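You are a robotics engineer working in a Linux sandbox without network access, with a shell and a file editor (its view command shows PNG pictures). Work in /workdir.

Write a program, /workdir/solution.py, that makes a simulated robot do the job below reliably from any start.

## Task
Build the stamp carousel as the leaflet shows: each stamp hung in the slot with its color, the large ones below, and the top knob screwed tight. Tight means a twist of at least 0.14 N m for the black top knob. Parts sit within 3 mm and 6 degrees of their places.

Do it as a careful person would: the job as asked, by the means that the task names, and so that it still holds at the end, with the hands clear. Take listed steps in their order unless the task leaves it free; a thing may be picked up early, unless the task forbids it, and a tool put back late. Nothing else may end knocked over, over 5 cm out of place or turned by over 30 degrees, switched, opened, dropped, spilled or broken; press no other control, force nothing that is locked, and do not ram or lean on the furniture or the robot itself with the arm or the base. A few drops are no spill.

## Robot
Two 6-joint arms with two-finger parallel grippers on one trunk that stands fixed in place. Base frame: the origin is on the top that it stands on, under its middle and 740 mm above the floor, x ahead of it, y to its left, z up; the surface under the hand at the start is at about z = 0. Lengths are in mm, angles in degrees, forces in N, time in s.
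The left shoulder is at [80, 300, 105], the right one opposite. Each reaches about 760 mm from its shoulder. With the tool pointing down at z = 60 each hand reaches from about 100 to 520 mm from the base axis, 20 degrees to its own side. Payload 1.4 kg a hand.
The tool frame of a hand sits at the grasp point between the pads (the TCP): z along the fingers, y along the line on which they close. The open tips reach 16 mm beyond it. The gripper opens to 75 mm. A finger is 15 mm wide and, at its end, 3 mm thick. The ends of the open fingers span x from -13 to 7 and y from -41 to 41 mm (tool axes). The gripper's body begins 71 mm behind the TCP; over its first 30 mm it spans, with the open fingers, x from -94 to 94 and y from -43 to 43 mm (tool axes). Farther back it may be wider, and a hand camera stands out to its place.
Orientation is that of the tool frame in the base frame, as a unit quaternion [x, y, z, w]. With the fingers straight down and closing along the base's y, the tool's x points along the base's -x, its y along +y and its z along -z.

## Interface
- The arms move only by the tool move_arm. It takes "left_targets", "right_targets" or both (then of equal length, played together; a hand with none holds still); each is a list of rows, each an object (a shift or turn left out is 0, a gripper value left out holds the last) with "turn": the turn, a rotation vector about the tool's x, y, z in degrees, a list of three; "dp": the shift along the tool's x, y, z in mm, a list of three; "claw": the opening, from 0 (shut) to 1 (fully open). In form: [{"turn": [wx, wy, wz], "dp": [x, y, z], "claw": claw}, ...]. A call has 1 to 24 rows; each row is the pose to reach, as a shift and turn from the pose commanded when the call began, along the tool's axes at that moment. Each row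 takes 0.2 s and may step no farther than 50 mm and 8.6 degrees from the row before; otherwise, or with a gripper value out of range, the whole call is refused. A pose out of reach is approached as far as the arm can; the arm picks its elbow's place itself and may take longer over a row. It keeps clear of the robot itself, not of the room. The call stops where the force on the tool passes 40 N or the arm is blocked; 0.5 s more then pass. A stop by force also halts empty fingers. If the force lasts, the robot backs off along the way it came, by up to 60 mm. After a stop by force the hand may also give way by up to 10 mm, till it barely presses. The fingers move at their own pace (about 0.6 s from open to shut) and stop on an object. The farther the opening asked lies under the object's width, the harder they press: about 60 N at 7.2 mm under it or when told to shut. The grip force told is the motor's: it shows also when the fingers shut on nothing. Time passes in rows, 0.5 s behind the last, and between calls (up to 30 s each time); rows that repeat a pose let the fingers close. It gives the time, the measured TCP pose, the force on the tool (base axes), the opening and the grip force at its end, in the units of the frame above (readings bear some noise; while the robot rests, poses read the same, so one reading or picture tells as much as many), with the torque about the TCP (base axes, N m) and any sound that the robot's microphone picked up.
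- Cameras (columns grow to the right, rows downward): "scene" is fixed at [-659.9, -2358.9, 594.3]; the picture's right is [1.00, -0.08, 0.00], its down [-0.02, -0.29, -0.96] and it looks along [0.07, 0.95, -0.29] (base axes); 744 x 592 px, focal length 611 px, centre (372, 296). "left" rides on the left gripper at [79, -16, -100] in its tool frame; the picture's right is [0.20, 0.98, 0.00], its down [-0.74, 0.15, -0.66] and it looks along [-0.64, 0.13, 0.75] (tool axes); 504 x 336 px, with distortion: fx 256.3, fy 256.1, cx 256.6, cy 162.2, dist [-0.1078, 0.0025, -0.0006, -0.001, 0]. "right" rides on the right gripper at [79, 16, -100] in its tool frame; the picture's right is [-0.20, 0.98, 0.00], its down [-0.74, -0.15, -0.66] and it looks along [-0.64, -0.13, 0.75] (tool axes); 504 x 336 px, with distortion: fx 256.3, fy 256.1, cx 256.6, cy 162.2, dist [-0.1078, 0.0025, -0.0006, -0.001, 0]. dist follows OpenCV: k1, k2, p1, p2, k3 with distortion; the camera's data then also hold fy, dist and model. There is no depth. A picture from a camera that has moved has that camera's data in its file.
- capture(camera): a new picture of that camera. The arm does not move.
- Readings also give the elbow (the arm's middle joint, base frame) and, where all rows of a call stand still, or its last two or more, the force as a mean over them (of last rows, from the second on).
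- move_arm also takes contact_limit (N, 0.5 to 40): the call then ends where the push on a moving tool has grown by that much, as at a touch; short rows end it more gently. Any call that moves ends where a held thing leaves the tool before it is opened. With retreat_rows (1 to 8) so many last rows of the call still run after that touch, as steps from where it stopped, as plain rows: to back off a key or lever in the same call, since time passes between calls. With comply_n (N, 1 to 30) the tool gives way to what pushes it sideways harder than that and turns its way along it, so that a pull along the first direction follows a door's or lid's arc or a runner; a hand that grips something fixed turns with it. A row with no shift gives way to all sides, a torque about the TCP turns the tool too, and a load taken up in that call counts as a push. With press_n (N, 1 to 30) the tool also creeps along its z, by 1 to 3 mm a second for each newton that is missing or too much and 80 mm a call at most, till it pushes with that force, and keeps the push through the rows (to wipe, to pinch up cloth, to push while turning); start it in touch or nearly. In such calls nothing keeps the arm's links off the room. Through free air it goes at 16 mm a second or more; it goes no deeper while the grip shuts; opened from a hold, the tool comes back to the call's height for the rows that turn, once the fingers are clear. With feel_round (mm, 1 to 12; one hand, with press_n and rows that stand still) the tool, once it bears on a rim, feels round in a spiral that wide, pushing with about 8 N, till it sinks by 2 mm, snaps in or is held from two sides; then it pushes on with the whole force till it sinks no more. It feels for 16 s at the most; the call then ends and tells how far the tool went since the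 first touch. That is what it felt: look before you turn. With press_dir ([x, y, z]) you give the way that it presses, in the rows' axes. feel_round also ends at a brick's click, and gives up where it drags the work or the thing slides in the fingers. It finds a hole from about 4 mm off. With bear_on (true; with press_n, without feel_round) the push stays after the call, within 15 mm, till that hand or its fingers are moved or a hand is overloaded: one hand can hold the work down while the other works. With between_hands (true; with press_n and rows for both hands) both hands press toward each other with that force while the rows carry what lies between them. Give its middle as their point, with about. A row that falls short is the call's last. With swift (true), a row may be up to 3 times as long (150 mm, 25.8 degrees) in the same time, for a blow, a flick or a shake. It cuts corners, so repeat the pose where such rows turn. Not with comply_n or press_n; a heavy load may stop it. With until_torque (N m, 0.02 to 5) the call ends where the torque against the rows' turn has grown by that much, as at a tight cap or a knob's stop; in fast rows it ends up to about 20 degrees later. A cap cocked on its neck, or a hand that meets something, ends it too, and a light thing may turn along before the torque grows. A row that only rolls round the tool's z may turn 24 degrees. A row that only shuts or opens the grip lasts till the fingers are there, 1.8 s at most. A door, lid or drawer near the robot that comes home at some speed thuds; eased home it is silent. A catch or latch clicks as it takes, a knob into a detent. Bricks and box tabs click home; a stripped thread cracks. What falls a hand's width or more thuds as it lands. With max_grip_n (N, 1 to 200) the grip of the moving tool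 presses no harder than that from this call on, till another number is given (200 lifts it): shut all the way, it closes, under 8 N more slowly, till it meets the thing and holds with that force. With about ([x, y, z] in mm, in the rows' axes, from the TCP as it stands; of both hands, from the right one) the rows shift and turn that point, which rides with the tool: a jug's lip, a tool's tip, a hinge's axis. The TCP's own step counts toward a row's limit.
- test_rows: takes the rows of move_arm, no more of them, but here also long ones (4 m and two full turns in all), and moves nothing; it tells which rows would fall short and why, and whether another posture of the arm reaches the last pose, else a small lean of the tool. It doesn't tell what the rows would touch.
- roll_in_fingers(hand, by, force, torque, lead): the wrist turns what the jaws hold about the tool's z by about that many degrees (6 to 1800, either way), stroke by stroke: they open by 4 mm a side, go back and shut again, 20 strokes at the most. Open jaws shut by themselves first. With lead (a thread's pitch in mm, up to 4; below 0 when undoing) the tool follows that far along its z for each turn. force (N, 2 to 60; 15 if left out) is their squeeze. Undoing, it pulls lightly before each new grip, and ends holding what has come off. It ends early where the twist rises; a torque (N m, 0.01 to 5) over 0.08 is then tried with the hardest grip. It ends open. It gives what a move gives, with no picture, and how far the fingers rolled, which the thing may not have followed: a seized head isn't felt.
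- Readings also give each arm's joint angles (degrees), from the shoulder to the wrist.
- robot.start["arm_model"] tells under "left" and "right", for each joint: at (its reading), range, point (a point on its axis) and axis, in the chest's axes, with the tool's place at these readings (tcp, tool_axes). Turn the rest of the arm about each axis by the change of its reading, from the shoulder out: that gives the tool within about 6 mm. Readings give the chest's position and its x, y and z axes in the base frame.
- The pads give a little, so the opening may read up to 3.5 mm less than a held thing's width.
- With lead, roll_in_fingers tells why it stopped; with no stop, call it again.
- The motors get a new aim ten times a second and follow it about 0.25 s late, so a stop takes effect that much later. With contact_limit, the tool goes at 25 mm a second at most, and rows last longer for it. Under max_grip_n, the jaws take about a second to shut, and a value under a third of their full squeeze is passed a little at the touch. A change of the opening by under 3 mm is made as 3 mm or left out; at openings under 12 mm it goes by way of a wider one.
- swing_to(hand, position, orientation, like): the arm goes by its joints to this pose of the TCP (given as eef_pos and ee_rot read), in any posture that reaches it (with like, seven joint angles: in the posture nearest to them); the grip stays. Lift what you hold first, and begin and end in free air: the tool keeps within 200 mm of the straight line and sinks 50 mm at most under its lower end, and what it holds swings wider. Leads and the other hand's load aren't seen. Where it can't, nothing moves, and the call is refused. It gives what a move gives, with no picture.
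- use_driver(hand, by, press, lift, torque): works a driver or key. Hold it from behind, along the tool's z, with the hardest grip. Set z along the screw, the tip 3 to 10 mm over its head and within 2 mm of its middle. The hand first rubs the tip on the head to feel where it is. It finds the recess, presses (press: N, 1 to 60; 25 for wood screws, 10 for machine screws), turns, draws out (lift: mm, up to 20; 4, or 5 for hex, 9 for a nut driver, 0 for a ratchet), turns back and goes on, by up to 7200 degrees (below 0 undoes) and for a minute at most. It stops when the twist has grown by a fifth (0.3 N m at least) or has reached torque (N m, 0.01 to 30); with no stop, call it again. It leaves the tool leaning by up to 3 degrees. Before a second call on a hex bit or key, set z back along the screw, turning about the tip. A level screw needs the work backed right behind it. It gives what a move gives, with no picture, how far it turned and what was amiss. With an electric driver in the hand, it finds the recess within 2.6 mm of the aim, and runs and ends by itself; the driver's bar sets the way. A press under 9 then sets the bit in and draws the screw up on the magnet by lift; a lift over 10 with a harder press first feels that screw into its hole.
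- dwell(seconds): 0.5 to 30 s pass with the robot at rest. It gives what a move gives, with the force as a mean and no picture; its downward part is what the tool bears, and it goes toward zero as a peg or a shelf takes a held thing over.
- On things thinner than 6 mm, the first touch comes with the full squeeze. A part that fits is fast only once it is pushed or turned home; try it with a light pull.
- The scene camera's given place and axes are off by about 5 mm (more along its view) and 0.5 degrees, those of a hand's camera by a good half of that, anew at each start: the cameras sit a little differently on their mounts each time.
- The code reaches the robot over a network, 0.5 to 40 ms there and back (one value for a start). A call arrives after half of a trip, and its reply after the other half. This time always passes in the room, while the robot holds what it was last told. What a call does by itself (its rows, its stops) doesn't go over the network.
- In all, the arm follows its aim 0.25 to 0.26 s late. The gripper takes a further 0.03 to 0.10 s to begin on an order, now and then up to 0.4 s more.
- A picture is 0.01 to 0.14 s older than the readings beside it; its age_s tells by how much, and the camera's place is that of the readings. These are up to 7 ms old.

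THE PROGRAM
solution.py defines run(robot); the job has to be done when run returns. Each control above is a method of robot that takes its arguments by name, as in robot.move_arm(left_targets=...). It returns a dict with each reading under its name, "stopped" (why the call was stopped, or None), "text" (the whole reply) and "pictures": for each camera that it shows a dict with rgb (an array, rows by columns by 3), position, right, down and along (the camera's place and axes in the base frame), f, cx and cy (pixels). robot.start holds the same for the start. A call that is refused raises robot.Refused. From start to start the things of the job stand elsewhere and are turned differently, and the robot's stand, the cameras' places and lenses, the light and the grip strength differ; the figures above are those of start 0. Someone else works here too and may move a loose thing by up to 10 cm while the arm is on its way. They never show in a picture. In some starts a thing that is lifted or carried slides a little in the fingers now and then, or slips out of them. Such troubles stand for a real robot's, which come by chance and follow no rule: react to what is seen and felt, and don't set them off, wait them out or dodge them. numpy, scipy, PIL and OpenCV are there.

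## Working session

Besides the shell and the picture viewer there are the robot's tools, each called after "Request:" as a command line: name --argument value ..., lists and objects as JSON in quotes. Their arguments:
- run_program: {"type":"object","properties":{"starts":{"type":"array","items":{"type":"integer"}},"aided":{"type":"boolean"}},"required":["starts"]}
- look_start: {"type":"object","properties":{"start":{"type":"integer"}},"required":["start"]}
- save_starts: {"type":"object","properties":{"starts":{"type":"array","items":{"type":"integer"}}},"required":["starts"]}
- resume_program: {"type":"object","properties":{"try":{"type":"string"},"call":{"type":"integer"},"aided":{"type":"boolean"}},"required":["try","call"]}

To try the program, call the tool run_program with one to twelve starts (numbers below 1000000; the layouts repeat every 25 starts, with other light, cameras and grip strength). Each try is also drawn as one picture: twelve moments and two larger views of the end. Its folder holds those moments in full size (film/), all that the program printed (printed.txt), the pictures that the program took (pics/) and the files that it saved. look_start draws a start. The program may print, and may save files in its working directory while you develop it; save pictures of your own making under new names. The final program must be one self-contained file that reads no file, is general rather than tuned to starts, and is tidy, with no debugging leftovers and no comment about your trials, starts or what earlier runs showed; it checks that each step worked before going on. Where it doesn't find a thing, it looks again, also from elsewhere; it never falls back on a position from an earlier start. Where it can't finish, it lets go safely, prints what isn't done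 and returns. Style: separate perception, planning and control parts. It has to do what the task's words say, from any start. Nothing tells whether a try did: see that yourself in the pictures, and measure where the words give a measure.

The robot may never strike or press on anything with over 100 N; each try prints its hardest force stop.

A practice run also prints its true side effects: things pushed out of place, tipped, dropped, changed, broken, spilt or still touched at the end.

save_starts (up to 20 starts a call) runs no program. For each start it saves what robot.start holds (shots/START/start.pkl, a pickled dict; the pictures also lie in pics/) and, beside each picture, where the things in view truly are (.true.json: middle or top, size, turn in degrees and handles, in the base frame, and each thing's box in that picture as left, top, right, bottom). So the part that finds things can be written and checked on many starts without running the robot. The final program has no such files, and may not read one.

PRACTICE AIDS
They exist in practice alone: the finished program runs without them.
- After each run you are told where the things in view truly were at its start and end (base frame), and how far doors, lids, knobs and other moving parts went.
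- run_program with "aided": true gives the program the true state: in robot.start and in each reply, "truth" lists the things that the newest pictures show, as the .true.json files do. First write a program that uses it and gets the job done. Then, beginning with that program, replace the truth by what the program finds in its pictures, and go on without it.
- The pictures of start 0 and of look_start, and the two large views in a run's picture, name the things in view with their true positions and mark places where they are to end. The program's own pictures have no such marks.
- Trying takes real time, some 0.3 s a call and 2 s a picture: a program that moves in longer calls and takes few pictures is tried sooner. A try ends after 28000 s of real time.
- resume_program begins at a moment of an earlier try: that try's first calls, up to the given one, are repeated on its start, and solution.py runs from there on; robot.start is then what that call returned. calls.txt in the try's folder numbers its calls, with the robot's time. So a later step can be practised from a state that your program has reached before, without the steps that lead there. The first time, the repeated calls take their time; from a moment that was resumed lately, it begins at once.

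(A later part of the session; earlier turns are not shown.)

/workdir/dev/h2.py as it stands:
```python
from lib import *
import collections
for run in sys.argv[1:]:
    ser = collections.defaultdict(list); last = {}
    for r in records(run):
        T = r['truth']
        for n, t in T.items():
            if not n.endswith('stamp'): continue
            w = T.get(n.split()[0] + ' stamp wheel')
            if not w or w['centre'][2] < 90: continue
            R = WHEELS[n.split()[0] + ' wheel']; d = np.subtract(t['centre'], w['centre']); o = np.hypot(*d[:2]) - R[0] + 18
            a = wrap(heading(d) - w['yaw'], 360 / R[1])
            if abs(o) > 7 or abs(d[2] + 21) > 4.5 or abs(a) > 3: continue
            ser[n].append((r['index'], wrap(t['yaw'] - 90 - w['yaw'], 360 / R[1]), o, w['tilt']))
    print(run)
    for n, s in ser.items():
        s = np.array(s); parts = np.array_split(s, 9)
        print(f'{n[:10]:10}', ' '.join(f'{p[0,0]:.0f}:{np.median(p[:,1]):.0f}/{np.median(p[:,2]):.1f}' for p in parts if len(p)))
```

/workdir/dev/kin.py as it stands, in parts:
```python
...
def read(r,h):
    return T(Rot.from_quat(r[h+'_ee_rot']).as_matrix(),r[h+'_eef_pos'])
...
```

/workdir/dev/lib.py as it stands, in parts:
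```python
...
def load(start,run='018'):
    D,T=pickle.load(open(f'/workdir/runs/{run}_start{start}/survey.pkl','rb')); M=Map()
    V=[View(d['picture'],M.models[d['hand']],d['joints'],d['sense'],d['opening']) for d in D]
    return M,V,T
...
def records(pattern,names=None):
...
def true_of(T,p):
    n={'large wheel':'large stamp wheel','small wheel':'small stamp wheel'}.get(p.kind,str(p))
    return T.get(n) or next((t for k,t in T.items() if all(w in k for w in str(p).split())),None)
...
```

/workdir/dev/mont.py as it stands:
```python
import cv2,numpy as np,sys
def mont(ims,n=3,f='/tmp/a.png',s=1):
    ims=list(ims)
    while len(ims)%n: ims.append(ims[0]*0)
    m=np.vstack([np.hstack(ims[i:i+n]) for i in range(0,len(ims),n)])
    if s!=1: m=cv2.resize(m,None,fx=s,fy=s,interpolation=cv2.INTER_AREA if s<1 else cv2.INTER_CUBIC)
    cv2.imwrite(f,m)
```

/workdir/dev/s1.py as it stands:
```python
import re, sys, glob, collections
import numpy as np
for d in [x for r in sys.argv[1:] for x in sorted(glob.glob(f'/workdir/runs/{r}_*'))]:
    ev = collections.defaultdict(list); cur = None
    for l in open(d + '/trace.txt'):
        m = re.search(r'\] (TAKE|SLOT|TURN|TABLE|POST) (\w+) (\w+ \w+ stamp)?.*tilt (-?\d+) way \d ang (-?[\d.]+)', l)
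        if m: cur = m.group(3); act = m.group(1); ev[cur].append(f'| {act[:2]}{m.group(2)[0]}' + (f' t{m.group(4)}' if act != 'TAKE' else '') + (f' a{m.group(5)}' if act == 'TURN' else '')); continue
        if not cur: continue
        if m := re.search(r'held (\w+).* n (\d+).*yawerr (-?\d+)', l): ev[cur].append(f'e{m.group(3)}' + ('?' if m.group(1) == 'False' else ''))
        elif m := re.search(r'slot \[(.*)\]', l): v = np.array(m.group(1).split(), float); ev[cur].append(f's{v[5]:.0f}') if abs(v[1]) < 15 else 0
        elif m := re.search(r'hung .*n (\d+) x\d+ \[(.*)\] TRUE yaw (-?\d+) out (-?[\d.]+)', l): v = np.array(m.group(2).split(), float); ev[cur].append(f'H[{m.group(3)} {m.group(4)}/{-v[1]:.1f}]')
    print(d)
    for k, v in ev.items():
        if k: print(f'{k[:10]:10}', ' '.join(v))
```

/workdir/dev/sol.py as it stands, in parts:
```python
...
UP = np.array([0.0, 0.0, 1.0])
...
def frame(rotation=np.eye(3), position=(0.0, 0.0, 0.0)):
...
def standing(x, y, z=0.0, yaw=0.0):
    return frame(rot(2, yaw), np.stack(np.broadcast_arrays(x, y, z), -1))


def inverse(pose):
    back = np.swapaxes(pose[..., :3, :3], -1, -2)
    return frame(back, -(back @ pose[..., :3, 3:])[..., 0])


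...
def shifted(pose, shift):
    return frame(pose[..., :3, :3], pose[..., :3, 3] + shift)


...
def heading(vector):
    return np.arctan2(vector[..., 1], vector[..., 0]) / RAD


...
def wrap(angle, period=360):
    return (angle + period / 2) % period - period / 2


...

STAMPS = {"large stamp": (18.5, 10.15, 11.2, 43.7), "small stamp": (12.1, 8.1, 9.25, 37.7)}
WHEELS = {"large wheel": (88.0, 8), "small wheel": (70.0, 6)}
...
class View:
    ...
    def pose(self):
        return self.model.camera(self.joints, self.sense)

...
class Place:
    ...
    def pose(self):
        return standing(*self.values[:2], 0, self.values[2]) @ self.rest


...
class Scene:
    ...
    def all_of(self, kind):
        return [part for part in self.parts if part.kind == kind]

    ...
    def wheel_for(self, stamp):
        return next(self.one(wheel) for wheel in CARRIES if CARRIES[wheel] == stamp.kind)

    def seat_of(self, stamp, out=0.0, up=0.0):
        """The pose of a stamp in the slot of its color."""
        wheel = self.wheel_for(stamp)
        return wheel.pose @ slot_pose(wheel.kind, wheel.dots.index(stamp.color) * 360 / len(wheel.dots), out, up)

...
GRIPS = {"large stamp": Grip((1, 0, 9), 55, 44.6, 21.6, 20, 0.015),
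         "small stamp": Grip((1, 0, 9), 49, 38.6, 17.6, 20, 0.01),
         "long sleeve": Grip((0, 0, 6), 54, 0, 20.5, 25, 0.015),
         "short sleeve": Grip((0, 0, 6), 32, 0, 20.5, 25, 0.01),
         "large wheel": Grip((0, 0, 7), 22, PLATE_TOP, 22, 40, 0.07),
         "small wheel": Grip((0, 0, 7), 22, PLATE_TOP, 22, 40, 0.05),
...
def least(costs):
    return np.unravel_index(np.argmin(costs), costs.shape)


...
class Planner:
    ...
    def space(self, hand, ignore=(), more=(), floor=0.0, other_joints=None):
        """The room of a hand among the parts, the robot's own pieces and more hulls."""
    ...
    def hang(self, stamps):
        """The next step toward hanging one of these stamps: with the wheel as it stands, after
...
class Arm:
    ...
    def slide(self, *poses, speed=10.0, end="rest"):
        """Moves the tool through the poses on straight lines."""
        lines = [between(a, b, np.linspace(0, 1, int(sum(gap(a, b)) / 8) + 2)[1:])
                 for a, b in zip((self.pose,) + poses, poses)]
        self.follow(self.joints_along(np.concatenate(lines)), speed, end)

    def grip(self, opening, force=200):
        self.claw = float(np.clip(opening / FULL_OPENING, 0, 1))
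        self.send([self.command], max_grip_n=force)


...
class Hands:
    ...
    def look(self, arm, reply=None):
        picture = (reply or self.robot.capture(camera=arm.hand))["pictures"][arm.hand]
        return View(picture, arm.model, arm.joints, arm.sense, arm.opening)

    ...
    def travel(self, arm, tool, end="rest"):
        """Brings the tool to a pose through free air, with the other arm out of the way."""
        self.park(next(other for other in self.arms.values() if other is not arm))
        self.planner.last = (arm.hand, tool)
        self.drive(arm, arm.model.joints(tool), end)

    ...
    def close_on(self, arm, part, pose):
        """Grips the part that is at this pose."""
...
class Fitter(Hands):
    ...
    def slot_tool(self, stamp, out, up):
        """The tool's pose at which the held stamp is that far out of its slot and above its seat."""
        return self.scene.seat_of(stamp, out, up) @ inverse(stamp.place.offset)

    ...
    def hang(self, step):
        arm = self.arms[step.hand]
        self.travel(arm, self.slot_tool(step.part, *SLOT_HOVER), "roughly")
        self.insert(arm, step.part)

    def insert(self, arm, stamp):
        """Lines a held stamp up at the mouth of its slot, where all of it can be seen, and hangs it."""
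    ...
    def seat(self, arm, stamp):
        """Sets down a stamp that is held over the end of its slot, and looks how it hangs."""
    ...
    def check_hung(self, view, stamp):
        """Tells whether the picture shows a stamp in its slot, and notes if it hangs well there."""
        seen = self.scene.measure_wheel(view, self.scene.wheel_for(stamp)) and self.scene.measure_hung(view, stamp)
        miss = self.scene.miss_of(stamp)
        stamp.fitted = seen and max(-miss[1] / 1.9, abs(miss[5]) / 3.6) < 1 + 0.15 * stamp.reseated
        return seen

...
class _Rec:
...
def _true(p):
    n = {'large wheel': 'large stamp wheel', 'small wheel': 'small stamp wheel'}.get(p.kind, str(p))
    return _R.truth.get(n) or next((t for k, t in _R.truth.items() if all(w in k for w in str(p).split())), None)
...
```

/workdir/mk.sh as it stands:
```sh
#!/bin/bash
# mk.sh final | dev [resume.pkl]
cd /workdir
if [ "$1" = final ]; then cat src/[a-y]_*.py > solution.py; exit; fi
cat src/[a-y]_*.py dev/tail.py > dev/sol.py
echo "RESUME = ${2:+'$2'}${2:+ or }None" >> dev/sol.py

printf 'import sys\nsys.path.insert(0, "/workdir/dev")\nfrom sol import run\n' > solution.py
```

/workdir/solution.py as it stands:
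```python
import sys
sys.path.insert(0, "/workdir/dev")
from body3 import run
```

```bash
cd /workdir/dev; python3 h2.py 034_start207 034_start205 | cut -c1-170; python3 s1.py 034 | grep -v "^$" | cut -c1-150 | head -64; grep VERDICT ../runs/034*/printed.txt
```

```text
034_start207
large gree 53:0/-0.9 67:0/-1.8 82:2/-1.4 96:1/-0.7 108:1/-0.7 128:1/-0.7 141:2/-0.4 154:1/-0.7 174:1/-1.1
large purp 58:1/-0.9 71:0/-1.3 85:1/-1.3 97:-1/-0.2 111:-1/-0.2 130:-1/-0.2 143:0/-0.7 156:-1/-0.6 175:-1/-1.6
large pink 63:0/0.0 76:1/-1.1 89:0/-0.1 101:0/-1.1 118:0/-1.1 133:1/-1.1 145:1/-1.1 157:0/-1.1 176:0/-1.1
large yell 72:0/-1.2 83:1/-0.4 96:2/0.2 107:1/0.5 124:1/0.5 136:2/0.8 148:2/0.8 159:2/0.6 178:2/0.2
large teal 81:1/-1.4 91:1/-0.8 102:0/-1.1 115:0/-1.1 129:0/-1.1 139:1/-1.1 150:0/-1.3 161:0/-1.3 179:0/-1.3
large blue 86:1/-0.6 96:1/-0.4 106:0/0.7 121:0/0.7 132:0/0.7 142:0/0.2 152:0/0.3 163:0/0.3 180:0/0.7
large red  95:-0/-0.7 104:-1/-0.4 117:-1/-0.4 129:-1/-0.4 138:-1/-0.1 147:-1/-0.1 155:-1/-0.7 167:-1/-0.7 182:-2/0.2
large oran 107:0/-0.7 119:0/-0.7 129:0/-0.7 136:1/-0.2 144:1/-0.2 151:1/-0.2 159:1/-1.1 171:0/0.3 184:0/0.3
small blac 125:0/-0.1 131:0/-0.5 137:-1/-0.5 144:-1/-0.5 150:-1/-0.8 158:-1/-0.8 167:-1/-0.8 177:-1/-0.1 187:-2/-0.8
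small blue 130:-1/-1.0 136:-2/-1.6 141:-2/-1.6 148:-2/-1.6 153:-4/-0.7 159:-4/-0.4 168:-4/-0.4 178:-4/-0.7 188:-4/-1.1
small red  135:-2/-0.9 139:-3/0.0 145:-3/0.0 150:-6/2.0 155:-6/2.0 161:-6/2.0 170:-6/2.0 179:-6/2.0 188:-7/1.9
small oran 145:0/-0.8 149:0/-0.8 153:-1/-0.9 157:-1/-0.9 162:-1/-0.9 169:-1/-0.9 176:-1/0.0 183:-1/0.0 190:-1/0.0
small gree 159:-1/-0.5 163:-1/-0.5 168:-1/-0.5 173:-1/-0.5 177:-1/-1.5 181:-1/-1.4 185:-1/-0.4 189:-1/-0.4 193:-1/-0.4
034_start205
large gree 57:0/-1.1 71:0/-0.3 85:-1/-1.1 98:-2/-1.3 117:-2/-1.3 131:-2/-1.3 144:-2/-0.9 158:-3/-0.9 183:-2/0.4
large teal 62:2/-1.6 76:1/-1.4 89:1/-0.5 102:0/-0.4 120:0/-0.4 133:1/-0.7 145:0/-0.9 159:0/-0.4 183:0/-1.5
large oran 67:0/-0.6 81:0/-0.2 93:1/-0.6 105:1/-0.6 123:1/-0.6 135:1/-0.6 147:1/-0.1 161:0/-0.1 184:0/-1.5
large yell 72:0/-0.2 84:0/0.4 96:1/1.3 110:1/1.3 126:1/1.3 138:1/0.8 149:1/1.0 163:0/1.3 185:0/1.5
large red  77:0/0.5 88:1/0.8 100:0/-0.4 117:0/-0.4 129:0/-0.4 140:0/0.0 150:-1/0.0 167:-1/0.0 186:0/-0.9
large purp 86:-1/-0.3 96:-1/-0.5 107:-1/-0.5 122:-1/-0.5 133:-1/-1.1 143:-1/-0.9 154:-1/-0.5 171:-1/-0.5 188:-1/0.0
large blue 94:1/0.3 103:1/0.3 119:1/0.3 129:1/0.3 138:1/0.5 147:1/0.8 156:1/0.8 173:1/0.8 189:1/0.5
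large pink 103:0/-0.6 116:0/-0.6 126:0/-0.6 134:0/-0.2 143:0/-1.1 151:0/-1.1 161:-1/-0.6 177:-1/-0.6 191:0/-0.1
small red  121:-1/-1.7 129:0/-0.8 138:-3/0.3 144:-2/-0.5 151:-1/-1.5 159:-1/-0.8 172:-1/-0.8 183:-1/0.2 194:0/0.2
small oran 130:2/-0.6 135:2/-0.6 142:1/-0.8 148:2/-0.1 155:2/-1.2 163:2/-1.2 175:2/-1.2 185:2/-0.4 195:2/0.2
small gree 140:1/0.4 146:1/-0.7 151:1/-1.1 156:1/-1.8 163:1/-1.8 173:1/-1.8 181:1/-1.8 189:1/0.0 197:1/0.0
small blac 150:-5/-0.5 154:-5/-0.8 159:-5/-0.8 168:-5/-0.8 175:-5/-0.8 181:-5/-0.8 187:-5/-1.8 193:-6/-0.8 199:-5/-0.8
small blue 172:-1/-0.1 176:-1/-0.1 180:-1/-0.5 184:-1/-1.0 188:-2/-1.2 192:-2/-1.2 196:-2/-1.2 199:-1/-1.2 202:-1/-1.2
small yell 172:1/2.1 176:1/2.1 180:1/2.1 184:1/2.1 188:0/0.8 192:0/0.8 196:0/0.8 199:1/0.8 202:1/0.8
/workdir/runs/034_start203
large purp | TAl e-1 | SLl t25 e-1 e-1 s-0 H[0 0.0/0.1] | TUl t25 a90 H[0 0.0/-0.1] e-1 e-2 s0 H[1 -1.2/-0.9]
large teal | TAl e-1 | SLl t26 e-2 e-2 s0 H[1 -0.9/-1.0] | TUl t33 a120 H[-2 0.1/0.7] e-2 e-1 s-0 H[1 0.3/0.4]
large blue | TAl | TAl e-2 | SLl t25 e-2 e-2 s-0 H[0 -0.6/-0.9] | TUl t25 a90 H[-1 -1.5/-1.1] e-1 e-2 s-0 H[0 0.7/0.6]
large oran | TAl e-2 | SLl t13 e-3 e-3 s-0 H[1 -0.6/-0.5]
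large gree | TAl e0 | SLl t12 e-3 e-2 s0 H[1 -0.1/0.1]
large pink | TAl e-2 | SLl t25 e0 e-0 s-0 H[-1 -0.1/0.1]
large yell | TAr e-1 | SLr t24 e-2 e0 s2 H[-2 0.6/0.8]
large red  | TAr | TAr | TAl | TAl e-1 | SLl t11 e-1 e-2 s0 H[-1 0.3/0.5]
small blue | TAr e-2 | SLr t34 e9 e16 s6 H[-11 275.2/-0.3] | TUr t33 a0.0 H[-11 275.2/-0.4] e10 e9 s-0 H[-10 275.2/-1.2]
small gree | TAr e-2 | SLr t35 e-1 e-1 s2 H[-1 -1.2/-0.8] | TUr t33 a60 H[-1 -0.9/-0.2] e-0 e-0 s-1 H[-1 -1.0/-0.7]
small oran | TAl e1 | SLl t35 e0 e-0 s0 H[-1 -0.5/-0.4]
small blac | TAl e-1 | SLl t26 e-1 e-1 s1 H[0 -0.3/0.3]
small red  | TAr e-2 | SLr t35 e-3 e-2 s2 H[0 -1.1/-0.7] | TUr t33 a45 H[0 -1.1/-0.8] e-1 e-1 s-1 H[-1 -1.0/-0.7]
small yell | TAl e-2 | SLl t34 e-32 e-31 s0 H[-29 100.8/0.1]
/workdir/runs/034_start204
large red  | TAr e-0 | SLr t26 e-0 e0 s-1 H[0 -1.0/-0.9] | TUr t25 a-60 H[0 -1.0/-0.7] e-1 e-1 s1 H[0 1.1/0.5]
large teal | TAl e-1 | SLl t26 e0 e-0 s1 H[0 -1.4/-0.4] | TUr t25 a-120 H[0 -1.0/-0.5] e0 e-0 s1 H[-1 -0.7/-1.3]
large purp | TAr e-0 | SLr t25 e1 e1 s-0 H[-2 -1.3/-1.8]
large gree | TAr e0 | SLr t13 e-1 e-0 s-0 H[0 -1.0/-0.8]
large pink | TAl e0 | SLl t40 e-0 e1 s-0 H[0 0.3/1.0]
large yell | TAl e-1 | SLl t26 e-0 e-0 s0 H[0 -2.0/-0.9]
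large blue | TAl e-0 | SLl t34 e0 e-4 s-2 H[3 -0.7/-0.3]
large oran | TAr | TAr | TAr | TAr | TAr | TAr | TAr | TAr | TAr | TAr | TAr | TAr | TAr | TAr | TAr | TAr | TAr | TAr | TAr | TAr | TAr | TAr | TAr |
small blac | TAr e-0 | SLr t27 e1 e0 s0 H[-1 -0.8/-0.5] | TUr t25 a-90 H[-1 -0.8/-0.8] e-1 e-1 s-0 H[2 -0.8/-0.7]
small blue | TAr e1 | SLr t26 e1 e1 s0 H[-1 -0.7/-0.5]
small gree | TAr | TAr e0 | SLr t26 e1 e1 s0 H[-1 -1.0/-0.1]
small oran | TAr e0 | SLr t27 e0 e0 s-1 H[-1 -1.8/-0.6] | TUr t25 a-60 H[0 -0.9/-0.8] e3 e3 s-0 H[-3 -0.4/-1.1] | TUr t25 a0.0 H[-3 -0.4/-1.1] e-1 e-1
small red  | TAr e-1 | SLr t27 e-1 e-1 s0 H[1 0.0/-0.7]
small yell | TAr e-2 | SLr t26 e44 e43 s0 H[17 110.6/-0.7]
/workdir/runs/034_start205
large yell | TAr e-0 | TAr t26 e0 | TAr e-2 | SLr t12 e0 e-1 s0 H[0 -0.2/-1.2]
large gree | TAl e1 | SLl t26 e0 e0 s-0 H[0 -1.1/-0.5] | TUl t25 a-75 H[-1 -1.7/-1.0] e1 s-1 H[-1 -0.5/-0.6]
large teal | TAl e-1 | SLl t26 e-0 e-1 s-2 H[1 -1.1/-0.1]
large oran | TAl e-0 | SLl t26 e0 e1 s-1 H[0 -0.6/0.5] | TUl t25 a45 H[0 -0.6/0.3] e1 e1 s0 H[0 -0.2/-0.5]
large red  | TAr e-3 | SLr t13 e0 e-0 s0 H[0 -0.2/-0.1] | TUl t25 a45 H[1 0.7/1.1] e1 e0 s-0 H[0 -0.4/-1.0]
large purp | TAl e-0 | SLl t25 e0 e0 s0 H[0 -0.3/-0.7]
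large blue | TAl e-1 | SLl t33 e-1 e-2 s-0 H[1 0.2/0.0]
large pink | TAl e1 | SLl t0 e-0 e-0 s-0 H[0 -0.6/-0.5]
small red  | TAl e-1 | SLl t27 e-1 e0 s1 H[-1 -1.7/-0.6] | TUr t25 a45 H[0 -0.8/-0.9] e1 e1 s1 H[-3 0.3/-0.1]
small yell | TAl e1 | SLl t35 e-1 e2 s0 H[-2 37.0/-0.1]
small oran | TAl e0 | SLl t34 e-1 e-1 s-0 H[3 -0.6/-0.2]
small gree | TAl e-0 | SLl t26 e0 e-0 s-0 H[-1 0.4/-0.1] | TUl t33 a-90 H[-1 0.4/-0.4] e-0 e-1 s1 H[1 -0.7/-0.8]
small blac | TAr e-0 | SLr t42 e1 e1 e5 s4 H[-5 -0.5/-0.7]
small blue | TAl e-1 | SLl t47 e40 e43 e42 s-3 H[15 72.0/-0.7]
/workdir/runs/034_start207
large teal | TAl e-0 | TAl t25 e0 | TAl e1 | SLl t26 e0 e-0 s-0 H[1 -1.4/-0.8]
large gree | TAl e0 | SLl t25 e1 e0 s1 H[0 -0.9/-0.7] | TUl t25 a105 H[0 -2.1/-1.0] e1 e-1 s-2 H[2 -0.9/-0.6]
large purp | TAl e0 | SLl t34 e-0 e-0 s-1 H[1 -0.9/-0.9]
large pink | TAl e-1 | SLl t13 e-1 e-0 s-0 H[1 -1.8/-0.8] | TUl t25 a-15 H[1 -1.8/-0.8] e-1 e-1 s-0 H[0 0.0/0.0] | TUl t25 a75 H[0 -0.1/0.2] e-0 s3 H[
large yell | TAl e-0 | SLl t26 e0 e-0 s-0 H[0 -2.1/-0.6] | TUl t25 a75 H[0 -0.7/-0.9] e0 e-2 s-3 H[3 -0.2/-0.5]
large blue | TAl e1 | SLl t13 e0 e-1 s-1 H[1 -0.1/-0.8]
large red  | TAl e1 | SLl t26 e1 e7 s7 H[-5 -0.8/0.0] | TUl t25 a0.0 H[-5 -0.8/-0.3] e1 e0 s0 H[0 -1.4/-0.4]
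large oran | TAl e1 | SLl t13 e2 e-0 s-1 H[0 0.2/-0.0]
small blac | TAl e-0 | SLl t26 e0 e0 s0 H[0 -0.1/-0.7] | TUl t25 a75 H[1 -0.9/-0.6] e1 e1 s-0 H[-1 -0.5/-0.1] | TUl t33 a120 H[-1 -0.5/-0.5] e2 e2 s0 
small blue | TAl e1 | SLl t34 e1 e1 s1 H[-1 -1.0/-0.9]
small red  | TAl e1 | SLl t26 e2 e2 s-1 H[-1 -1.0/-0.8]
small oran | TAl e0 | SLl t26 e1 e0 s0 H[0 -0.8/-0.9]
small yell | TAl e0 | SLl t34 e-111 e-111 s-0 H[-9 115.0/-0.5]
small gree | TAl e1 | SLl t27 e1 e1 s0 H[-1 -0.5/-0.1]
../runs/034_start203/printed.txt:VERDICT ?brass collar ?black top knob 0/-0.9/re3 -2/0.3/pu3 0/-0.1/bl4 -2/-0.7/bl0 -2/1.2/bl1 -4/2.5/ye2 -1/0.3/gr4 1/0.1/ye5 0/0.6/te6 -2/-0.5/pi5 0/-1.0/gr2 -1/-0.4/re0 -2/-1.5/or1 -2/0.3/or7
../runs/034_start204/printed.txt:VERDICT !brass collar [ 148.   61. -188.] !black top knob [-215.   119.  -196.5] 2/0.5/bl0 2/-0.6/re3 0/-0.0/re0 1/1.0/bl4 4/-1.1/bl1 -2/-0.6/pu3 -1/-0.0/te6 0/-0.6/or1 -1/-0.9/gr2 2/0.8/ye5 0/-0.0/gr4 !large orange stamp -102/394.4/or3 0/1.1/pi5 1/-1.4/ye2
../runs/034_start205/printed.txt:VERDICT ?black top knob -1/-1.2/bl4 1/0.8/bl1 1/-0.4/gr2 -5/-0.8/bl0 0/-1.5/or7 -1/-0.9/re0 -1/-0.5/pi5 -1/0.0/pu3 0/-1.5/te6 0/1.7/ye2 2/0.2/or1 1/0.8/ye5 -3/-0.1/gr4 -1/-0.6/re3
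../runs/034_start207/printed.txt:VERDICT 0/-1.0/gr2 0/-1.1/pu3 -4/-1.4/bl4 !small yellow stamp 44/220.4/ye2 1/-0.7/pi5 -6/1.8/re3 0/-0.2/bl1 1/-0.7/gr4 1/-0.2/or7 2/0.6/ye2 -1/-0.3/bl0 -1/0.2/re0 1/-1.4/te6 0/-0.7/or1
```

```bash
cd /workdir; awk -F'[][ ]' '$2>=560 && $2<=680' runs/034_start207/trace.txt | cut -c1-130 | grep -v "width\|side look"; cd dev; cat > c8.py <<'E'
from lib import *
seen=set()
for r in records(sys.argv[1]):
    i=r['index']
    if i in seen or not int(sys.argv[2])<=i<=int(sys.argv[3]): continue
    seen.add(i); T=r['truth']; k=sys.argv[4]; w=T[k+' stamp wheel']; R=WHEELS[k+' wheel']; out=[]
    for n,t in sorted(T.items()):
        if n.startswith(k) and n.endswith('stamp'):
            d=np.subtract(t['centre'],w['centre']); o=np.hypot(*d[:2])-R[0]+18
            if abs(o)<8: out.append(f"{n.split()[1][:4]} h{heading(d):.0f} {wrap(t['yaw']-90-w['yaw'],360/R[1]):.0f}/{o:.1f}/t{t['tilt']}")
    print(i,w['yaw'],w['tilt'],w['centre'],*out,sep=' | ')
E
python3 c8.py 034_start207 133 152 small
```

```text
[563 p138 1116s]   held True sup 0.82 n 84 x1 [ 0.   0.6 -0.1  0.9  0.4 -0. ] label 4.8 yawerr 1 lean 0/0
[563 p138 1116s]   wheel True sup 0.88 n 125 x1 [ -0.5   0.6 157.4] yaw 84.2 lean 0.4
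[563 p138 1116s]   slot [  1.3 -36.6   6.8   0.7   0.3   1.3]
[565 p139 1120s]   held True sup 0.65 n 34 x1 [ 0.   0.  -0.   0.1  0.  -0. ] label 4.8 yawerr 1 lean 0/1
[565 p139 1120s]   wheel True sup 0.92 n 170 x1 [ -1.1   1.1 157.5] yaw 84.3 lean 0.3
[565 p139 1120s]   slot [-0.4 -0.   3.   0.1 -0.1 -0. ]
[566 p139 1123s]   release at [ 46.6  22.5 123.7]
[569 p140 1125s]   wheel True sup 0.86 n 149 x1 [ -0.5   1.2 157.1] yaw 84.3 lean 0.1
[569 p140 1125s]   hung True sup 0.89 n 62 x1 [-0.1  0.1  0.1 -0.1  0.4 -0. ] TRUE yaw -1 out -0.5
[569 p140 1125s] TAKE left small orange stamp cost 0.5 tilt 25 way 0 ang 0.0 [349.8 145.1   0. ]
[573 p141 1134s]   seen sup 0.81 n 146 x10 [-0.4 -0.2 -0.3  0.   0.  -1.6] label 7.1
[577 p142 1141s]   held True sup 0.83 n 131 x1 [ 0.8  0.8  0.6  0.9 -0.9 -0.8] label 8.0 yawerr 0 lean 1/1
[577 p142 1141s] SLOT left small orange stamp cost 0.1 tilt 26 way 0 ang 0.0 
[580 p143 1149s]   held True sup 0.85 n 131 x1 [-0.1 -0.3 -0.2 -0.2 -0.1  0.4] label 8.5 yawerr 1 lean 0/1
[580 p143 1149s]   wheel True sup 0.86 n 135 x1 [ -0.7   1.3 157.5] yaw 84.2 lean 0.4
[580 p143 1149s]   slot [ -0.  -37.4   5.1  -0.2  -0.7   0.6]
[582 p144 1153s]   held True sup 0.61 n 33 x1 [-0.3 -0.  -0.1  0.   0.1  0. ] label 8.5 yawerr 0 lean 0/1
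[582 p144 1153s]   wheel True sup 0.87 n 168 x1 [ -0.5   0.8 157.3] yaw 84.1 lean 0.1
[582 p144 1153s]   slot [0.2 0.1 3.7 0.  0.2 0.1]
[583 p144 1155s]   release at [  4.9  51.6 125.6]
[586 p145 1157s]   wheel True sup 0.88 n 137 x1 [  0.    1.2 157.2] yaw 84.2 lean 0.2
[586 p145 1157s]   hung True sup 0.88 n 60 x1 [0.3 0.9 0.1 0.3 0.  0. ] TRUE yaw 0 out -0.8
[586 p145 1157s] TAKE left small yellow stamp cost 3.3 tilt 33 way 0 ang 0.0 [482.1 497.1   0. ]
[590 p146 1166s]   seen sup 0.66 n 162 x10 [-0.1  0.1 -0.   0.   0.  -0.4] label 10.1
[595 p147 1175s]   held True sup 0.89 n 153 x1 [ 0.   0.3  0.1  0.7  0.4 -0.9] label 13.5 yawerr 0 lean 1/0
[595 p147 1175s] SLOT left small yellow stamp cost 3.0 tilt 34 way 0 ang 0.0 
[599 p148 1185s]   held True sup 0.95 n 55 x1 [-0.2  0.3  0.5 -0.3  0.  -0. ] label 10.6 yawerr -111 lean 0/0
[599 p148 1185s]   wheel True sup 0.81 n 79 x1 [ -0.7   1.4 157.2] yaw 84.2 lean 0.2
[599 p148 1185s]   slot [  0.  -37.7   6.2  -0.3  -0.2  -0.1]
[601 p149 1189s]   held True sup 0.69 n 39 x1 [ 0.  -0.   0.1  0.1 -0.   0. ] label 10.6 yawerr -111 lean 0/0
[601 p149 1189s]   wheel True sup 0.84 n 110 x1 [ -0.4   1.4 157.4] yaw 84.3 lean 0.2
[601 p149 1189s]   slot [-0.3  0.5  3.4 -0.   0.3 -0.3]
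[602 p149 1191s]   release at [ 41.8 -28.4 124.3]
[607 p150 1199s]   wheel True sup 0.89 n 141 x1 [ -0.6   0.5 157.2] yaw 84.4 lean 0.2
[607 p150 1199s]   hung True sup 0.72 n 165 x10 [ 0.6  0.5  0.5 -0.7  0.8 -1.3] TRUE yaw -9 out 115.0
[607 p150 1199s] TURN left small black stamp cost 3.7 tilt 33 way 0 ang 120 
[611 p151 1210s]   wheel True sup 0.90 n 104 x1 [ -0.3   1.4 157.6] yaw 84.4 lean 0.1
[611 p151 1210s]   hung True sup 0.81 n 68 x1 [-0.1  0.5  0.4  0.  -0.3 -0. ] TRUE yaw -1 out -0.5
[618 p152 1233s]   held True sup 0.91 n 89 x1 [-0.5 -0.4 -0.6  0.7 -0.2  0.3] label 4.8 yawerr 2 lean 1/0
[618 p152 1233s]   wheel True sup 0.91 n 95 x1 [  0.3  -0.4 157.2] yaw -157.5 lean 0.2
[618 p152 1233s]   slot [  0.  -38.    6.8   0.8  -0.2   0.1]
[620 p153 1237s]   held True sup 0.58 n 37 x7 [ 0.6  0.3  1.1 -0.1  0.1 -0. ] label 4.8 yawerr 2 lean 1/1
[620 p153 1237s]   wheel True sup 0.98 n 120 x1 [ -0.2   0.3 157.3] yaw -157.4 lean 0.1
[620 p153 1237s]   slot [ 0.2  1.3  5.5 -0.4  0.6  0.3]
[621 p153 1239s]   release at [-40.5  31.2 124.4]
[626 p154 1247s]   wheel True sup 0.99 n 97 x1 [  0.3   0.3 157. ] yaw -157.7 lean 0.4
[626 p154 1247s]   hung True sup 0.74 n 129 x10 [-0.4 -0.   0.4 -1.1 -0.2 -1.3] TRUE yaw -1 out -0.8
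[626 p154 1247s] TAKE left small green stamp cost 0.8 tilt 25 way 0 ang 0.0 [178.5 322.2   0. ]
[630 p155 1256s]   refind collar (125, 0.7) False [0. 0.] 0 label 0.0 lean 0 None
[630 p155 1256s]   seen sup 0.74 n 148 x10 [0.  0.1 0.3 0.  0.  3.4] label 4.4
[634 p156 1262s]   held True sup 0.81 n 165 x1 [ 0.3 -1.3 -0.1 -2.6  0.4  1.6] label 7.8 yawerr 1 lean 3/2
[634 p156 1262s] SLOT left small green stamp cost 1.8 tilt 27 way 0 ang 0.0 
[637 p157 1268s]   held True sup 0.82 n 164 x1 [ 0.2  0.  -0.   0.3 -0.5 -0.4] label 11.2 yawerr 1 lean 1/2
[637 p157 1268s]   wheel True sup 0.99 n 68 x1 [ -0.2   0.5 157.4] yaw -157.5 lean 0.2
[637 p157 1268s]   slot [  0.7 -38.4   6.2  -0.   -0.9  -0.6]
[639 p158 1271s]   held True sup 0.77 n 128 x15 [ 0.2  0.4 -0.6 -0.6  0.6  0.2] label 14.6 yawerr 1 lean 1/1
[639 p158 1271s]   wheel True sup 0.92 n 77 x1 [  0.1  -0.1 157.8] yaw -157.6 lean 0.1
[639 p158 1271s]   slot [ 1.4  1.2  3.9 -0.6  0.3  0.2]
[640 p158 1274s]   release at [ -6.8 -49.6 124.6]
[645 p159 1279s]   wheel True sup 0.99 n 105 x1 [ -0.   -0.1 157.3] yaw -157.6 lean 0.2
[645 p159 1279s]   hung True sup 0.82 n 160 x1 [-0.2  0.1  0.5 -0.7  0.2  0.7] TRUE yaw -1 out -0.5
[645 p159 1279s] TAKE left collar cost 3.4 tilt -30 way 0 ang 0.0 [ 65.2 427.7   0. ]
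[649 p160 1287s]   seen sup 1.00 n 70 x1 [-0.2  0.4 -0.7  0.   0.  -2.7] label 0.0
[653 p161 1295s]   held True sup 1.00 n 65 x1 [-0.9 -0.5  0.5  0.4 -0.4  3.3] label 0.0 
[653 p161 1295s] POST left collar cost 1.2 tilt -30 way 0 ang 0.0 [  0.   0. 188.]
[656 p162 1303s]   held True sup 0.55 n 66 x7 [ 0.2 -0.2  2.4  0.2 -0.1  0.6] label 0.0 
[658 p162 1308s]   tapped in [ -0.4  -0.1 200.1]
[661 p162 1313s]   caught True [ -0.4   0.4 199.4]
[664 p163 1317s]   held True sup 0.61 n 66 x7 [-0.3 -0.   0.  -2.7  2.4 -3.5] label 0.0 
[664 p163 1317s]   release at [ -0.2   1.8 197.8]
[666 p164 1318s]   threaded False sup 0.32 n 97 x1 [  0.   0. 188.]
[667 p164 1320s] INSPECT collar
[667 p164 1320s]   close look [323.  444.3 192.8]
[670 p165 1326s]   threaded True sup 0.88 n 66 x1 [ -0.1  -0.1 187.5]
[670 p165 1326s] TAKE left knob cost 0.5 tilt 33 way 0 ang 0.0 [432.8 563.    0. ]
[674 p166 1332s]   seen sup 0.79 n 94 x1 [ 0.9  0.4 -1.2  0.   0.  -2.1] label 0.0
[678 p167 1338s]   held True sup 0.89 n 62 x1 [ 0.   0.2  0.3 -0.4  0.5  1.3] label 0.0 
[678 p167 1338s] POST left knob cost 0.1 tilt 34 way 0 ang 0.0 [  0.   0. 196.]
133 | -50.0 | 0 | [335.0, 440.0, 173.0] | blac h-50 0/-0.1/t0 | blue h-169 -1/-1.0/t0
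134 | -50.0 | 0 | [335.0, 440.0, 173.0] | blac h-50 0/-0.1/t0 | blue h-169 -1/-1.0/t0
135 | -50.0 | 0 | [335.0, 440.0, 173.0] | blac h-50 1/-0.9/t0 | blue h-168 0/-0.8/t0 | red h133 -2/-0.3/t0
136 | -50.0 | 0 | [335.0, 440.0, 173.0] | blac h-50 1/-0.9/t0 | blue h-168 0/-0.8/t0 | red h132 -1/-1.0/t0
137 | -50.0 | 0 | [335.0, 440.0, 173.0] | blac h-50 1/-0.9/t0 | blue h-168 0/-0.8/t0 | red h132 -1/-1.0/t0
138 | 24.0 | 0 | [334.0, 440.0, 173.0] | blue h-96 -2/-1.8/t0 | red h-157 -3/-0.9/t0
139 | 24.0 | 0 | [334.0, 440.0, 173.0] | blac h24 -1/0.4/t1 | blue h-96 -2/-1.8/t0 | red h-157 -3/-0.9/t0
140 | 24.0 | 0 | [335.0, 440.0, 173.0] | blac h24 -1/-0.5/t0 | blue h-97 -2/-1.6/t0 | red h-157 -3/0.0/t0
141 | 24.0 | 0 | [335.0, 440.0, 173.0] | blac h24 -1/-0.5/t0 | blue h-97 -2/-1.6/t0 | red h-157 -3/0.0/t0
142 | 24.0 | 0 | [335.0, 440.0, 173.0] | blac h24 -1/-0.5/t0 | blue h-97 -2/-1.6/t0 | red h-157 -3/0.0/t0
143 | 24.0 | 0 | [335.0, 440.0, 173.0] | blac h24 -1/-0.5/t0 | blue h-97 -2/-1.6/t0 | red h-157 -3/0.0/t0
144 | 24.0 | 0 | [335.0, 440.0, 173.0] | blac h24 -1/-0.5/t0 | blue h-97 -2/-1.6/t0 | oran h86 0/0.2/t1 | red h-157 -3/0.0/t0
145 | 24.0 | 0 | [335.0, 440.0, 173.0] | blac h24 -1/-0.5/t0 | blue h-97 -2/-1.6/t0 | oran h86 0/-0.8/t0 | red h-157 -3/0.0/t0
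146 | 24.0 | 0 | [335.0, 440.0, 173.0] | blac h24 -1/-0.5/t0 | blue h-97 -2/-1.6/t0 | oran h86 0/-0.8/t0 | red h-157 -3/0.0/t0
147 | 24.0 | 0 | [335.0, 440.0, 173.0] | blac h24 -1/-0.5/t0 | blue h-97 -2/-1.6/t0 | oran h86 0/-0.8/t0 | red h-157 -3/0.0/t0
148 | 24.0 | 0 | [335.0, 440.0, 173.0] | blac h24 -1/-0.5/t0 | blue h-97 -2/-1.6/t0 | oran h86 0/-0.8/t0 | red h-157 -3/0.0/t0
149 | 24.0 | 0 | [335.0, 440.0, 173.0] | blac h24 -1/-0.5/t0 | blue h-97 -2/-1.6/t0 | oran h86 0/-0.8/t0 | red h-157 -3/0.0/t0
150 | 24.0 | 0 | [335.0, 440.0, 173.0] | blac h24 -1/-0.5/t0 | blue h-97 -2/-1.6/t0 | oran h86 0/-0.8/t0 | red h-157 -3/0.0/t0
151 | 24.0 | 0 | [335.0, 440.0, 173.0] | blac h24 -1/-0.5/t0 | blue h-97 -2/-1.6/t0 | oran h86 0/-0.8/t0 | red h-157 -3/0.0/t0
152 | 142.0 | 0 | [335.0, 439.0, 173.0] | blue h22 -4/-0.4/t0 | oran h-157 0/-0.9/t0 | red h-39 -6/2.0/t0
```

```bash
cd /workdir; ./mk.sh dev; cat > dev/x1.py <<'E'
import sys, pickle
sys.path.insert(0, '/workdir/dev')
import sol
from sol import *
def run(robot):
    sol._R = R = sol._Rec(robot)
    job = pickle.load(open('/workdir/runs/034_start207/st/607.pkl', 'rb')); job.robot = R
    for a in job.arms.values(): a.robot = R
    self = job
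    step = job.planner.hang([s for s in job.scene.all_of('small stamp') if not s.fitted])
    arm, stamp, wheel = self.arms[step.hand], step.part, self.scene.wheel_for(step.part)
    def grasp(): return frame(self.scene.seat_of(stamp)[:3, :3], stamp.pose[:3, 3]) @ step.grasp
    arm.grip(GRIPS[stamp.kind].narrow_opening)
    self.travel(arm, shifted(grasp(), 28 * UP)); self.check_hung(self.look(arm), stamp)
    arm.slide(shifted(grasp(), 20 * UP), grasp()); self.close_on(arm, stamp, stamp.pose)
    def state():
        T = {t['name']: t for t in R.capture(camera=arm.hand)['truth']}; w = T['small stamp wheel']; out = {}
        for n, t in T.items():
            if n.startswith('small') and n.endswith('stamp') and n != str(stamp):
                d = np.subtract(t['centre'], w['centre']); o = np.hypot(*d[:2]) - 52
                if abs(o) < 12: out[n.split()[1][:3]] = (wrap(t['yaw'] - 90 - w['yaw'], 60), o)
        return out
    a = state(); print(a); at = 0
    for out, up, speed in ((6, 4.3, 10), (6, 4.3, 30), (6, 4.3, 4), (0, 4.3, 30), (0, 4.3, 10), (6, 4.3, 10), (6, 4.3, 20)):
        start = inverse(self.scene.pose) @ self.slot_tool(stamp, out, up); line = f'out {out} speed {speed}:'
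        for to in (120, 0):
            try: arm.slide(*self.scene.pose @ standing(0, 0, 0, np.linspace(at, to, 25)) @ start, speed=speed, end='touch')
            except Trouble as e: print(e)
            at = to; b = state(); line += ' | ' + ' '.join(f'{k} {b[k][0] - a[k][0]:+.0f}/{b[k][1]:.1f}' for k in sorted(b) if k in a); a.update(b)
        print(line)
E
printf 'import sys\nsys.path.insert(0, "/workdir/dev")\nfrom x1 import run\n' > solution.py
```

```text
(no output)
```

Request:
resume_program --try "034_start207" --call 607 --aided true

```text
start 207: the program ran to its end; ended at 1424 s after 65 calls; force stops 0; side effects: sc small black is still touched; picture: runs/036_start207/film.png
truly, at the start (base frame, mm): long wooden sleeve middle [513.0, 421.0, 33.0], turned 117.0 degrees; large stamp wheel middle [407.0, 865.0, 15.0], turned 88.0 degrees; large red stamp middle [365.0, 667.0, 32.0], turned -15.0 degrees; large blue stamp middle [156.0, 401.0, 32.0], turned 75.0 degrees; large yellow stamp middle [218.0, 611.0, 32.0], turned -89.0 degrees; large purple stamp middle [67.0, 616.0, 32.0], turned 124.0 degrees; large green stamp middle [72.0, 744.0, 32.0], turned -13.0 degrees; large pink stamp middle [285.0, 593.0, 32.0], turned -148.0 degrees; large teal stamp middle [365.0, 540.0, 32.0], turned -120.0 degrees; large orange stamp middle [215.0, 475.0, 32.0], turned 100.0 degrees; short wooden sleeve middle [431.0, 680.0, 23.0], turned -49.0 degrees; small stamp wheel middle [328.0, 275.0, 15.0], turned -89.0 degrees; small black stamp middle [153.0, 179.0, 29.0], turned -65.0 degrees; small orange stamp middle [359.0, 140.0, 29.0], turned -162.0 degrees; small green stamp middle [190.0, 319.0, 29.0], turned -11.0 degrees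; small red stamp middle [510.0, 377.0, 29.0], turned 81.0 degrees
truly, at the end (base frame, mm): large stamp wheel middle [335.0, 439.0, 98.0], turned -71.0 degrees; large purple stamp middle [366.0, 501.0, 75.0], turned 153.0 degrees; large green stamp middle [313.0, 505.0, 75.0], turned -160.0 degrees; large pink stamp middle [273.0, 470.0, 75.0], turned -116.0 degrees; large teal stamp middle [270.0, 416.0, 75.0], turned -71.0 degrees; large orange stamp middle [304.0, 377.0, 75.0], turned -26.0 degrees; small stamp wheel middle [335.0, 439.0, 173.0], turned 28.0 degrees; small black stamp middle [387.0, 466.0, 157.0], turned 112.0 degrees; small orange stamp middle [336.0, 490.0, 153.0], turned 179.0 degrees; small green stamp middle [190.0, 319.0, 29.0], turned -11.0 degrees; small red stamp middle [284.0, 411.0, 153.0], turned -75.0 degrees; small blue stamp middle [334.0, 381.0, 153.0], turned -11.0 degrees; small yellow stamp middle [382.0, 411.0, 153.0], turned 61.0 degrees; black top knob middle [446.0, 558.0, 15.0], turned -6.0 degrees; carousel foot middle [335.0, 440.0, 104.0], turned -90.0 degrees; carousel leaflet middle [644.0, 440.0, 133.0], turned -90.0 degrees
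{'ora': (0.0, np.float64(-0.8433777502853488)), 'red': (-3.0, np.float64(0.0)), 'blu': (-2.0, np.float64(-1.641286751943312)), 'yel': (0.0, np.float64(-1.7804818820411228))}
out 6 speed 10: | blu -1/-0.9 ora +0/-0.5 red -2/2.2 yel +0/-0.5 | blu +1/0.0 ora +0/-1.0 red +1/1.2 yel +1/1.0
out 6 speed 30: | blu -2/0.0 ora -1/-0.5 red -3/3.0 yel -1/-0.5 | blu +1/1.0 ora +1/-1.0 red +2/1.7 yel +1/1.3
out 6 speed 4: | blu -1/0.9 ora +0/-0.5 red -2/3.6 yel +0/0.5 | blu +1/2.0 ora +0/-1.0 red +1/3.0 yel +0/1.5
out 0 speed 30: | blu -3/2.2 ora +0/-1.4 red -3/4.4 yel -1/0.5 | blu +2/2.0 ora +0/-1.0 red +2/3.1 yel +2/2.2
out 0 speed 10: | blu -2/3.2 ora +0/-0.5 red -4/5.0 yel +0/0.5 | blu +0/4.0 ora +1/-1.0 red +1/4.4 yel +0/2.4
out 6 speed 10: | blu -2/4.5 ora +0/-1.4 red -4/6.6 yel +0/0.5 | blu +1/5.0 ora +0/-1.0 red +0/6.2 yel +0/3.2
out 6 speed 20: | blu -3/5.4 ora +0/-1.4 red +0/7.2 yel +0/1.5 | blu +1/6.0 ora +0/-1.0 red +1/6.2 yel +1/2.7
```

```bash
cd /workdir; python3 - <<'E'
s=open('dev/x1.py').read()
s=s[:s.index("    for out, up, speed in")]+'''    def legs(name, start, speed, span, n=2):
        line = name
        for k in range(n):
            for at, to in (span, span[::-1]):
                try: arm.slide(*self.scene.pose @ standing(0, 0, 0, np.linspace(at, to, 25)) @ start, speed=speed, end='touch')
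                except Trouble as e: print(e)
                b = state(); line += ' | ' + ' '.join(f'{k} {b[k][0] - a[k][0]:+.0f}/{b[k][1]:.1f}' for k in sorted(b) if k in a); a.update(b)
        print(line)
    legs('press', inverse(self.scene.pose) @ self.slot_tool(stamp, 3, -2), 12, (0, 120))
    self.seat(arm, stamp); stamp = None
    grasps = GRIPS['small wheel'].grasps; best = (np.inf,)
    tools = self.scene.pose @ standing(0, 0, SEATS['small wheel']) @ grasps
    costs = self.planner.space(arm.hand, [wheel, self.scene.one('foot')]).costs(tools[:, :, None], 22)
    for w in (12, 9, 6):
        worst = np.max([np.roll(costs, -s, 0) for s in range(w + 1)], 0)
        if worst.min() < np.inf: break
    i = least(worst); print('hub', w, worst.min(), TILTS[i[1]])
    arm.grip(36); self.travel(arm, shifted(tools[i], 45 * UP)); arm.slide(tools[i]); arm.grip(0, 25); print(arm.opening)
    a.update(state())
    legs('hub lifted', inverse(self.scene.pose) @ shifted(tools[i], 3 * UP), 12, (0, 10 * w))
    legs('hub down', inverse(self.scene.pose) @ shifted(tools[i], -1 * UP), 12, (0, 10 * w))
'''
open('dev/x1.py','w').write(s)
E
```

```text
(no output)
```

Request:
resume_program --try "034_start207" --call 607 --aided true

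```text
start 207: the program ran to its end; ended at 1399 s after 65 calls; force stops 0; side effects: sc wheel high is still touched; picture: runs/037_start207/film.png
truly, at the start (base frame, mm): long wooden sleeve middle [513.0, 421.0, 33.0], turned 117.0 degrees; large stamp wheel middle [407.0, 865.0, 15.0], turned 88.0 degrees; large red stamp middle [365.0, 667.0, 32.0], turned -15.0 degrees; large blue stamp middle [156.0, 401.0, 32.0], turned 75.0 degrees; large yellow stamp middle [218.0, 611.0, 32.0], turned -89.0 degrees; large purple stamp middle [67.0, 616.0, 32.0], turned 124.0 degrees; large green stamp middle [72.0, 744.0, 32.0], turned -13.0 degrees; large pink stamp middle [285.0, 593.0, 32.0], turned -148.0 degrees; large teal stamp middle [365.0, 540.0, 32.0], turned -120.0 degrees; large orange stamp middle [215.0, 475.0, 32.0], turned 100.0 degrees; short wooden sleeve middle [431.0, 680.0, 23.0], turned -49.0 degrees; small stamp wheel middle [328.0, 275.0, 15.0], turned -89.0 degrees; small black stamp middle [153.0, 179.0, 29.0], turned -65.0 degrees; small orange stamp middle [359.0, 140.0, 29.0], turned -162.0 degrees; small green stamp middle [190.0, 319.0, 29.0], turned -11.0 degrees; small red stamp middle [510.0, 377.0, 29.0], turned 81.0 degrees
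truly, at the end (base frame, mm): large stamp wheel middle [335.0, 439.0, 98.0], turned -69.0 degrees; large purple stamp middle [364.0, 502.0, 75.0], turned 156.0 degrees; large green stamp middle [311.0, 504.0, 75.0], turned -158.0 degrees; large pink stamp middle [272.0, 467.0, 75.0], turned -114.0 degrees; large teal stamp middle [271.0, 414.0, 75.0], turned -68.0 degrees; large orange stamp middle [306.0, 375.0, 75.0], turned -23.0 degrees; short wooden sleeve middle [335.0, 439.0, 136.0], turned -88.0 degrees; small stamp wheel middle [336.0, 440.0, 173.0], turned 28.0 degrees; small black stamp middle [382.0, 465.0, 153.0], turned 117.0 degrees; small orange stamp middle [336.0, 491.0, 153.0], turned 178.0 degrees; small green stamp middle [190.0, 319.0, 29.0], turned -11.0 degrees; small red stamp middle [289.0, 416.0, 153.0], turned -64.0 degrees; small blue stamp middle [333.0, 389.0, 153.0], turned -3.0 degrees; small yellow stamp middle [380.0, 414.0, 153.0], turned 58.0 degrees; black top knob middle [446.0, 558.0, 15.0], turned -6.0 degrees; carousel foot middle [335.0, 440.0, 104.0], turned -90.0 degrees
{'ora': (0.0, np.float64(-0.8433777502853488)), 'red': (-3.0, np.float64(0.0)), 'blu': (-2.0, np.float64(-1.641286751943312)), 'yel': (0.0, np.float64(-1.7804818820411228))}
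press | blu +1/0.0 ora +0/-1.8 red +0/0.8 yel +0/-0.6 | blu -1/-0.8 ora +0/-1.0 red +0/0.3 yel +0/-1.2 | blu +1/0.0 ora +0/-1.4 red +0/0.8 yel +0/-0.6 | blu -1/-0.8 ora +0/-1.0 red +0/0.3 yel +0/-1.2
hub 12 0.5607118989168394 33.0
22.8
hub lifted | bla +0/0.2 blu +0/-0.6 ora +1/-1.0 red +0/-0.7 yel +1/-1.0 | bla +0/0.8 blu +0/-0.9 ora -1/-1.0 red +0/-0.6 yel -1/-0.4 | bla -1/1.0 blu -1/-0.1 ora +0/-1.0 red -1/-0.7 yel +0/0.0 | bla +0/1.2 blu +0/-1.0 ora +0/-1.0 red +0/-0.6 yel +0/-0.4
hub down | bla +1/0.2 blu +0/-0.1 ora +0/-1.0 red +0/0.2 yel +0/0.0 | bla +0/0.4 blu +1/0.1 ora +0/-1.0 red +0/0.8 yel +0/-0.4 | bla +0/-0.4 blu -1/-0.6 ora +0/-0.5 red +0/0.7 yel +0/-1.0 | bla +0/0.4 blu +1/-0.9 ora +0/-1.0 red +1/0.8 yel +0/-0.9
```

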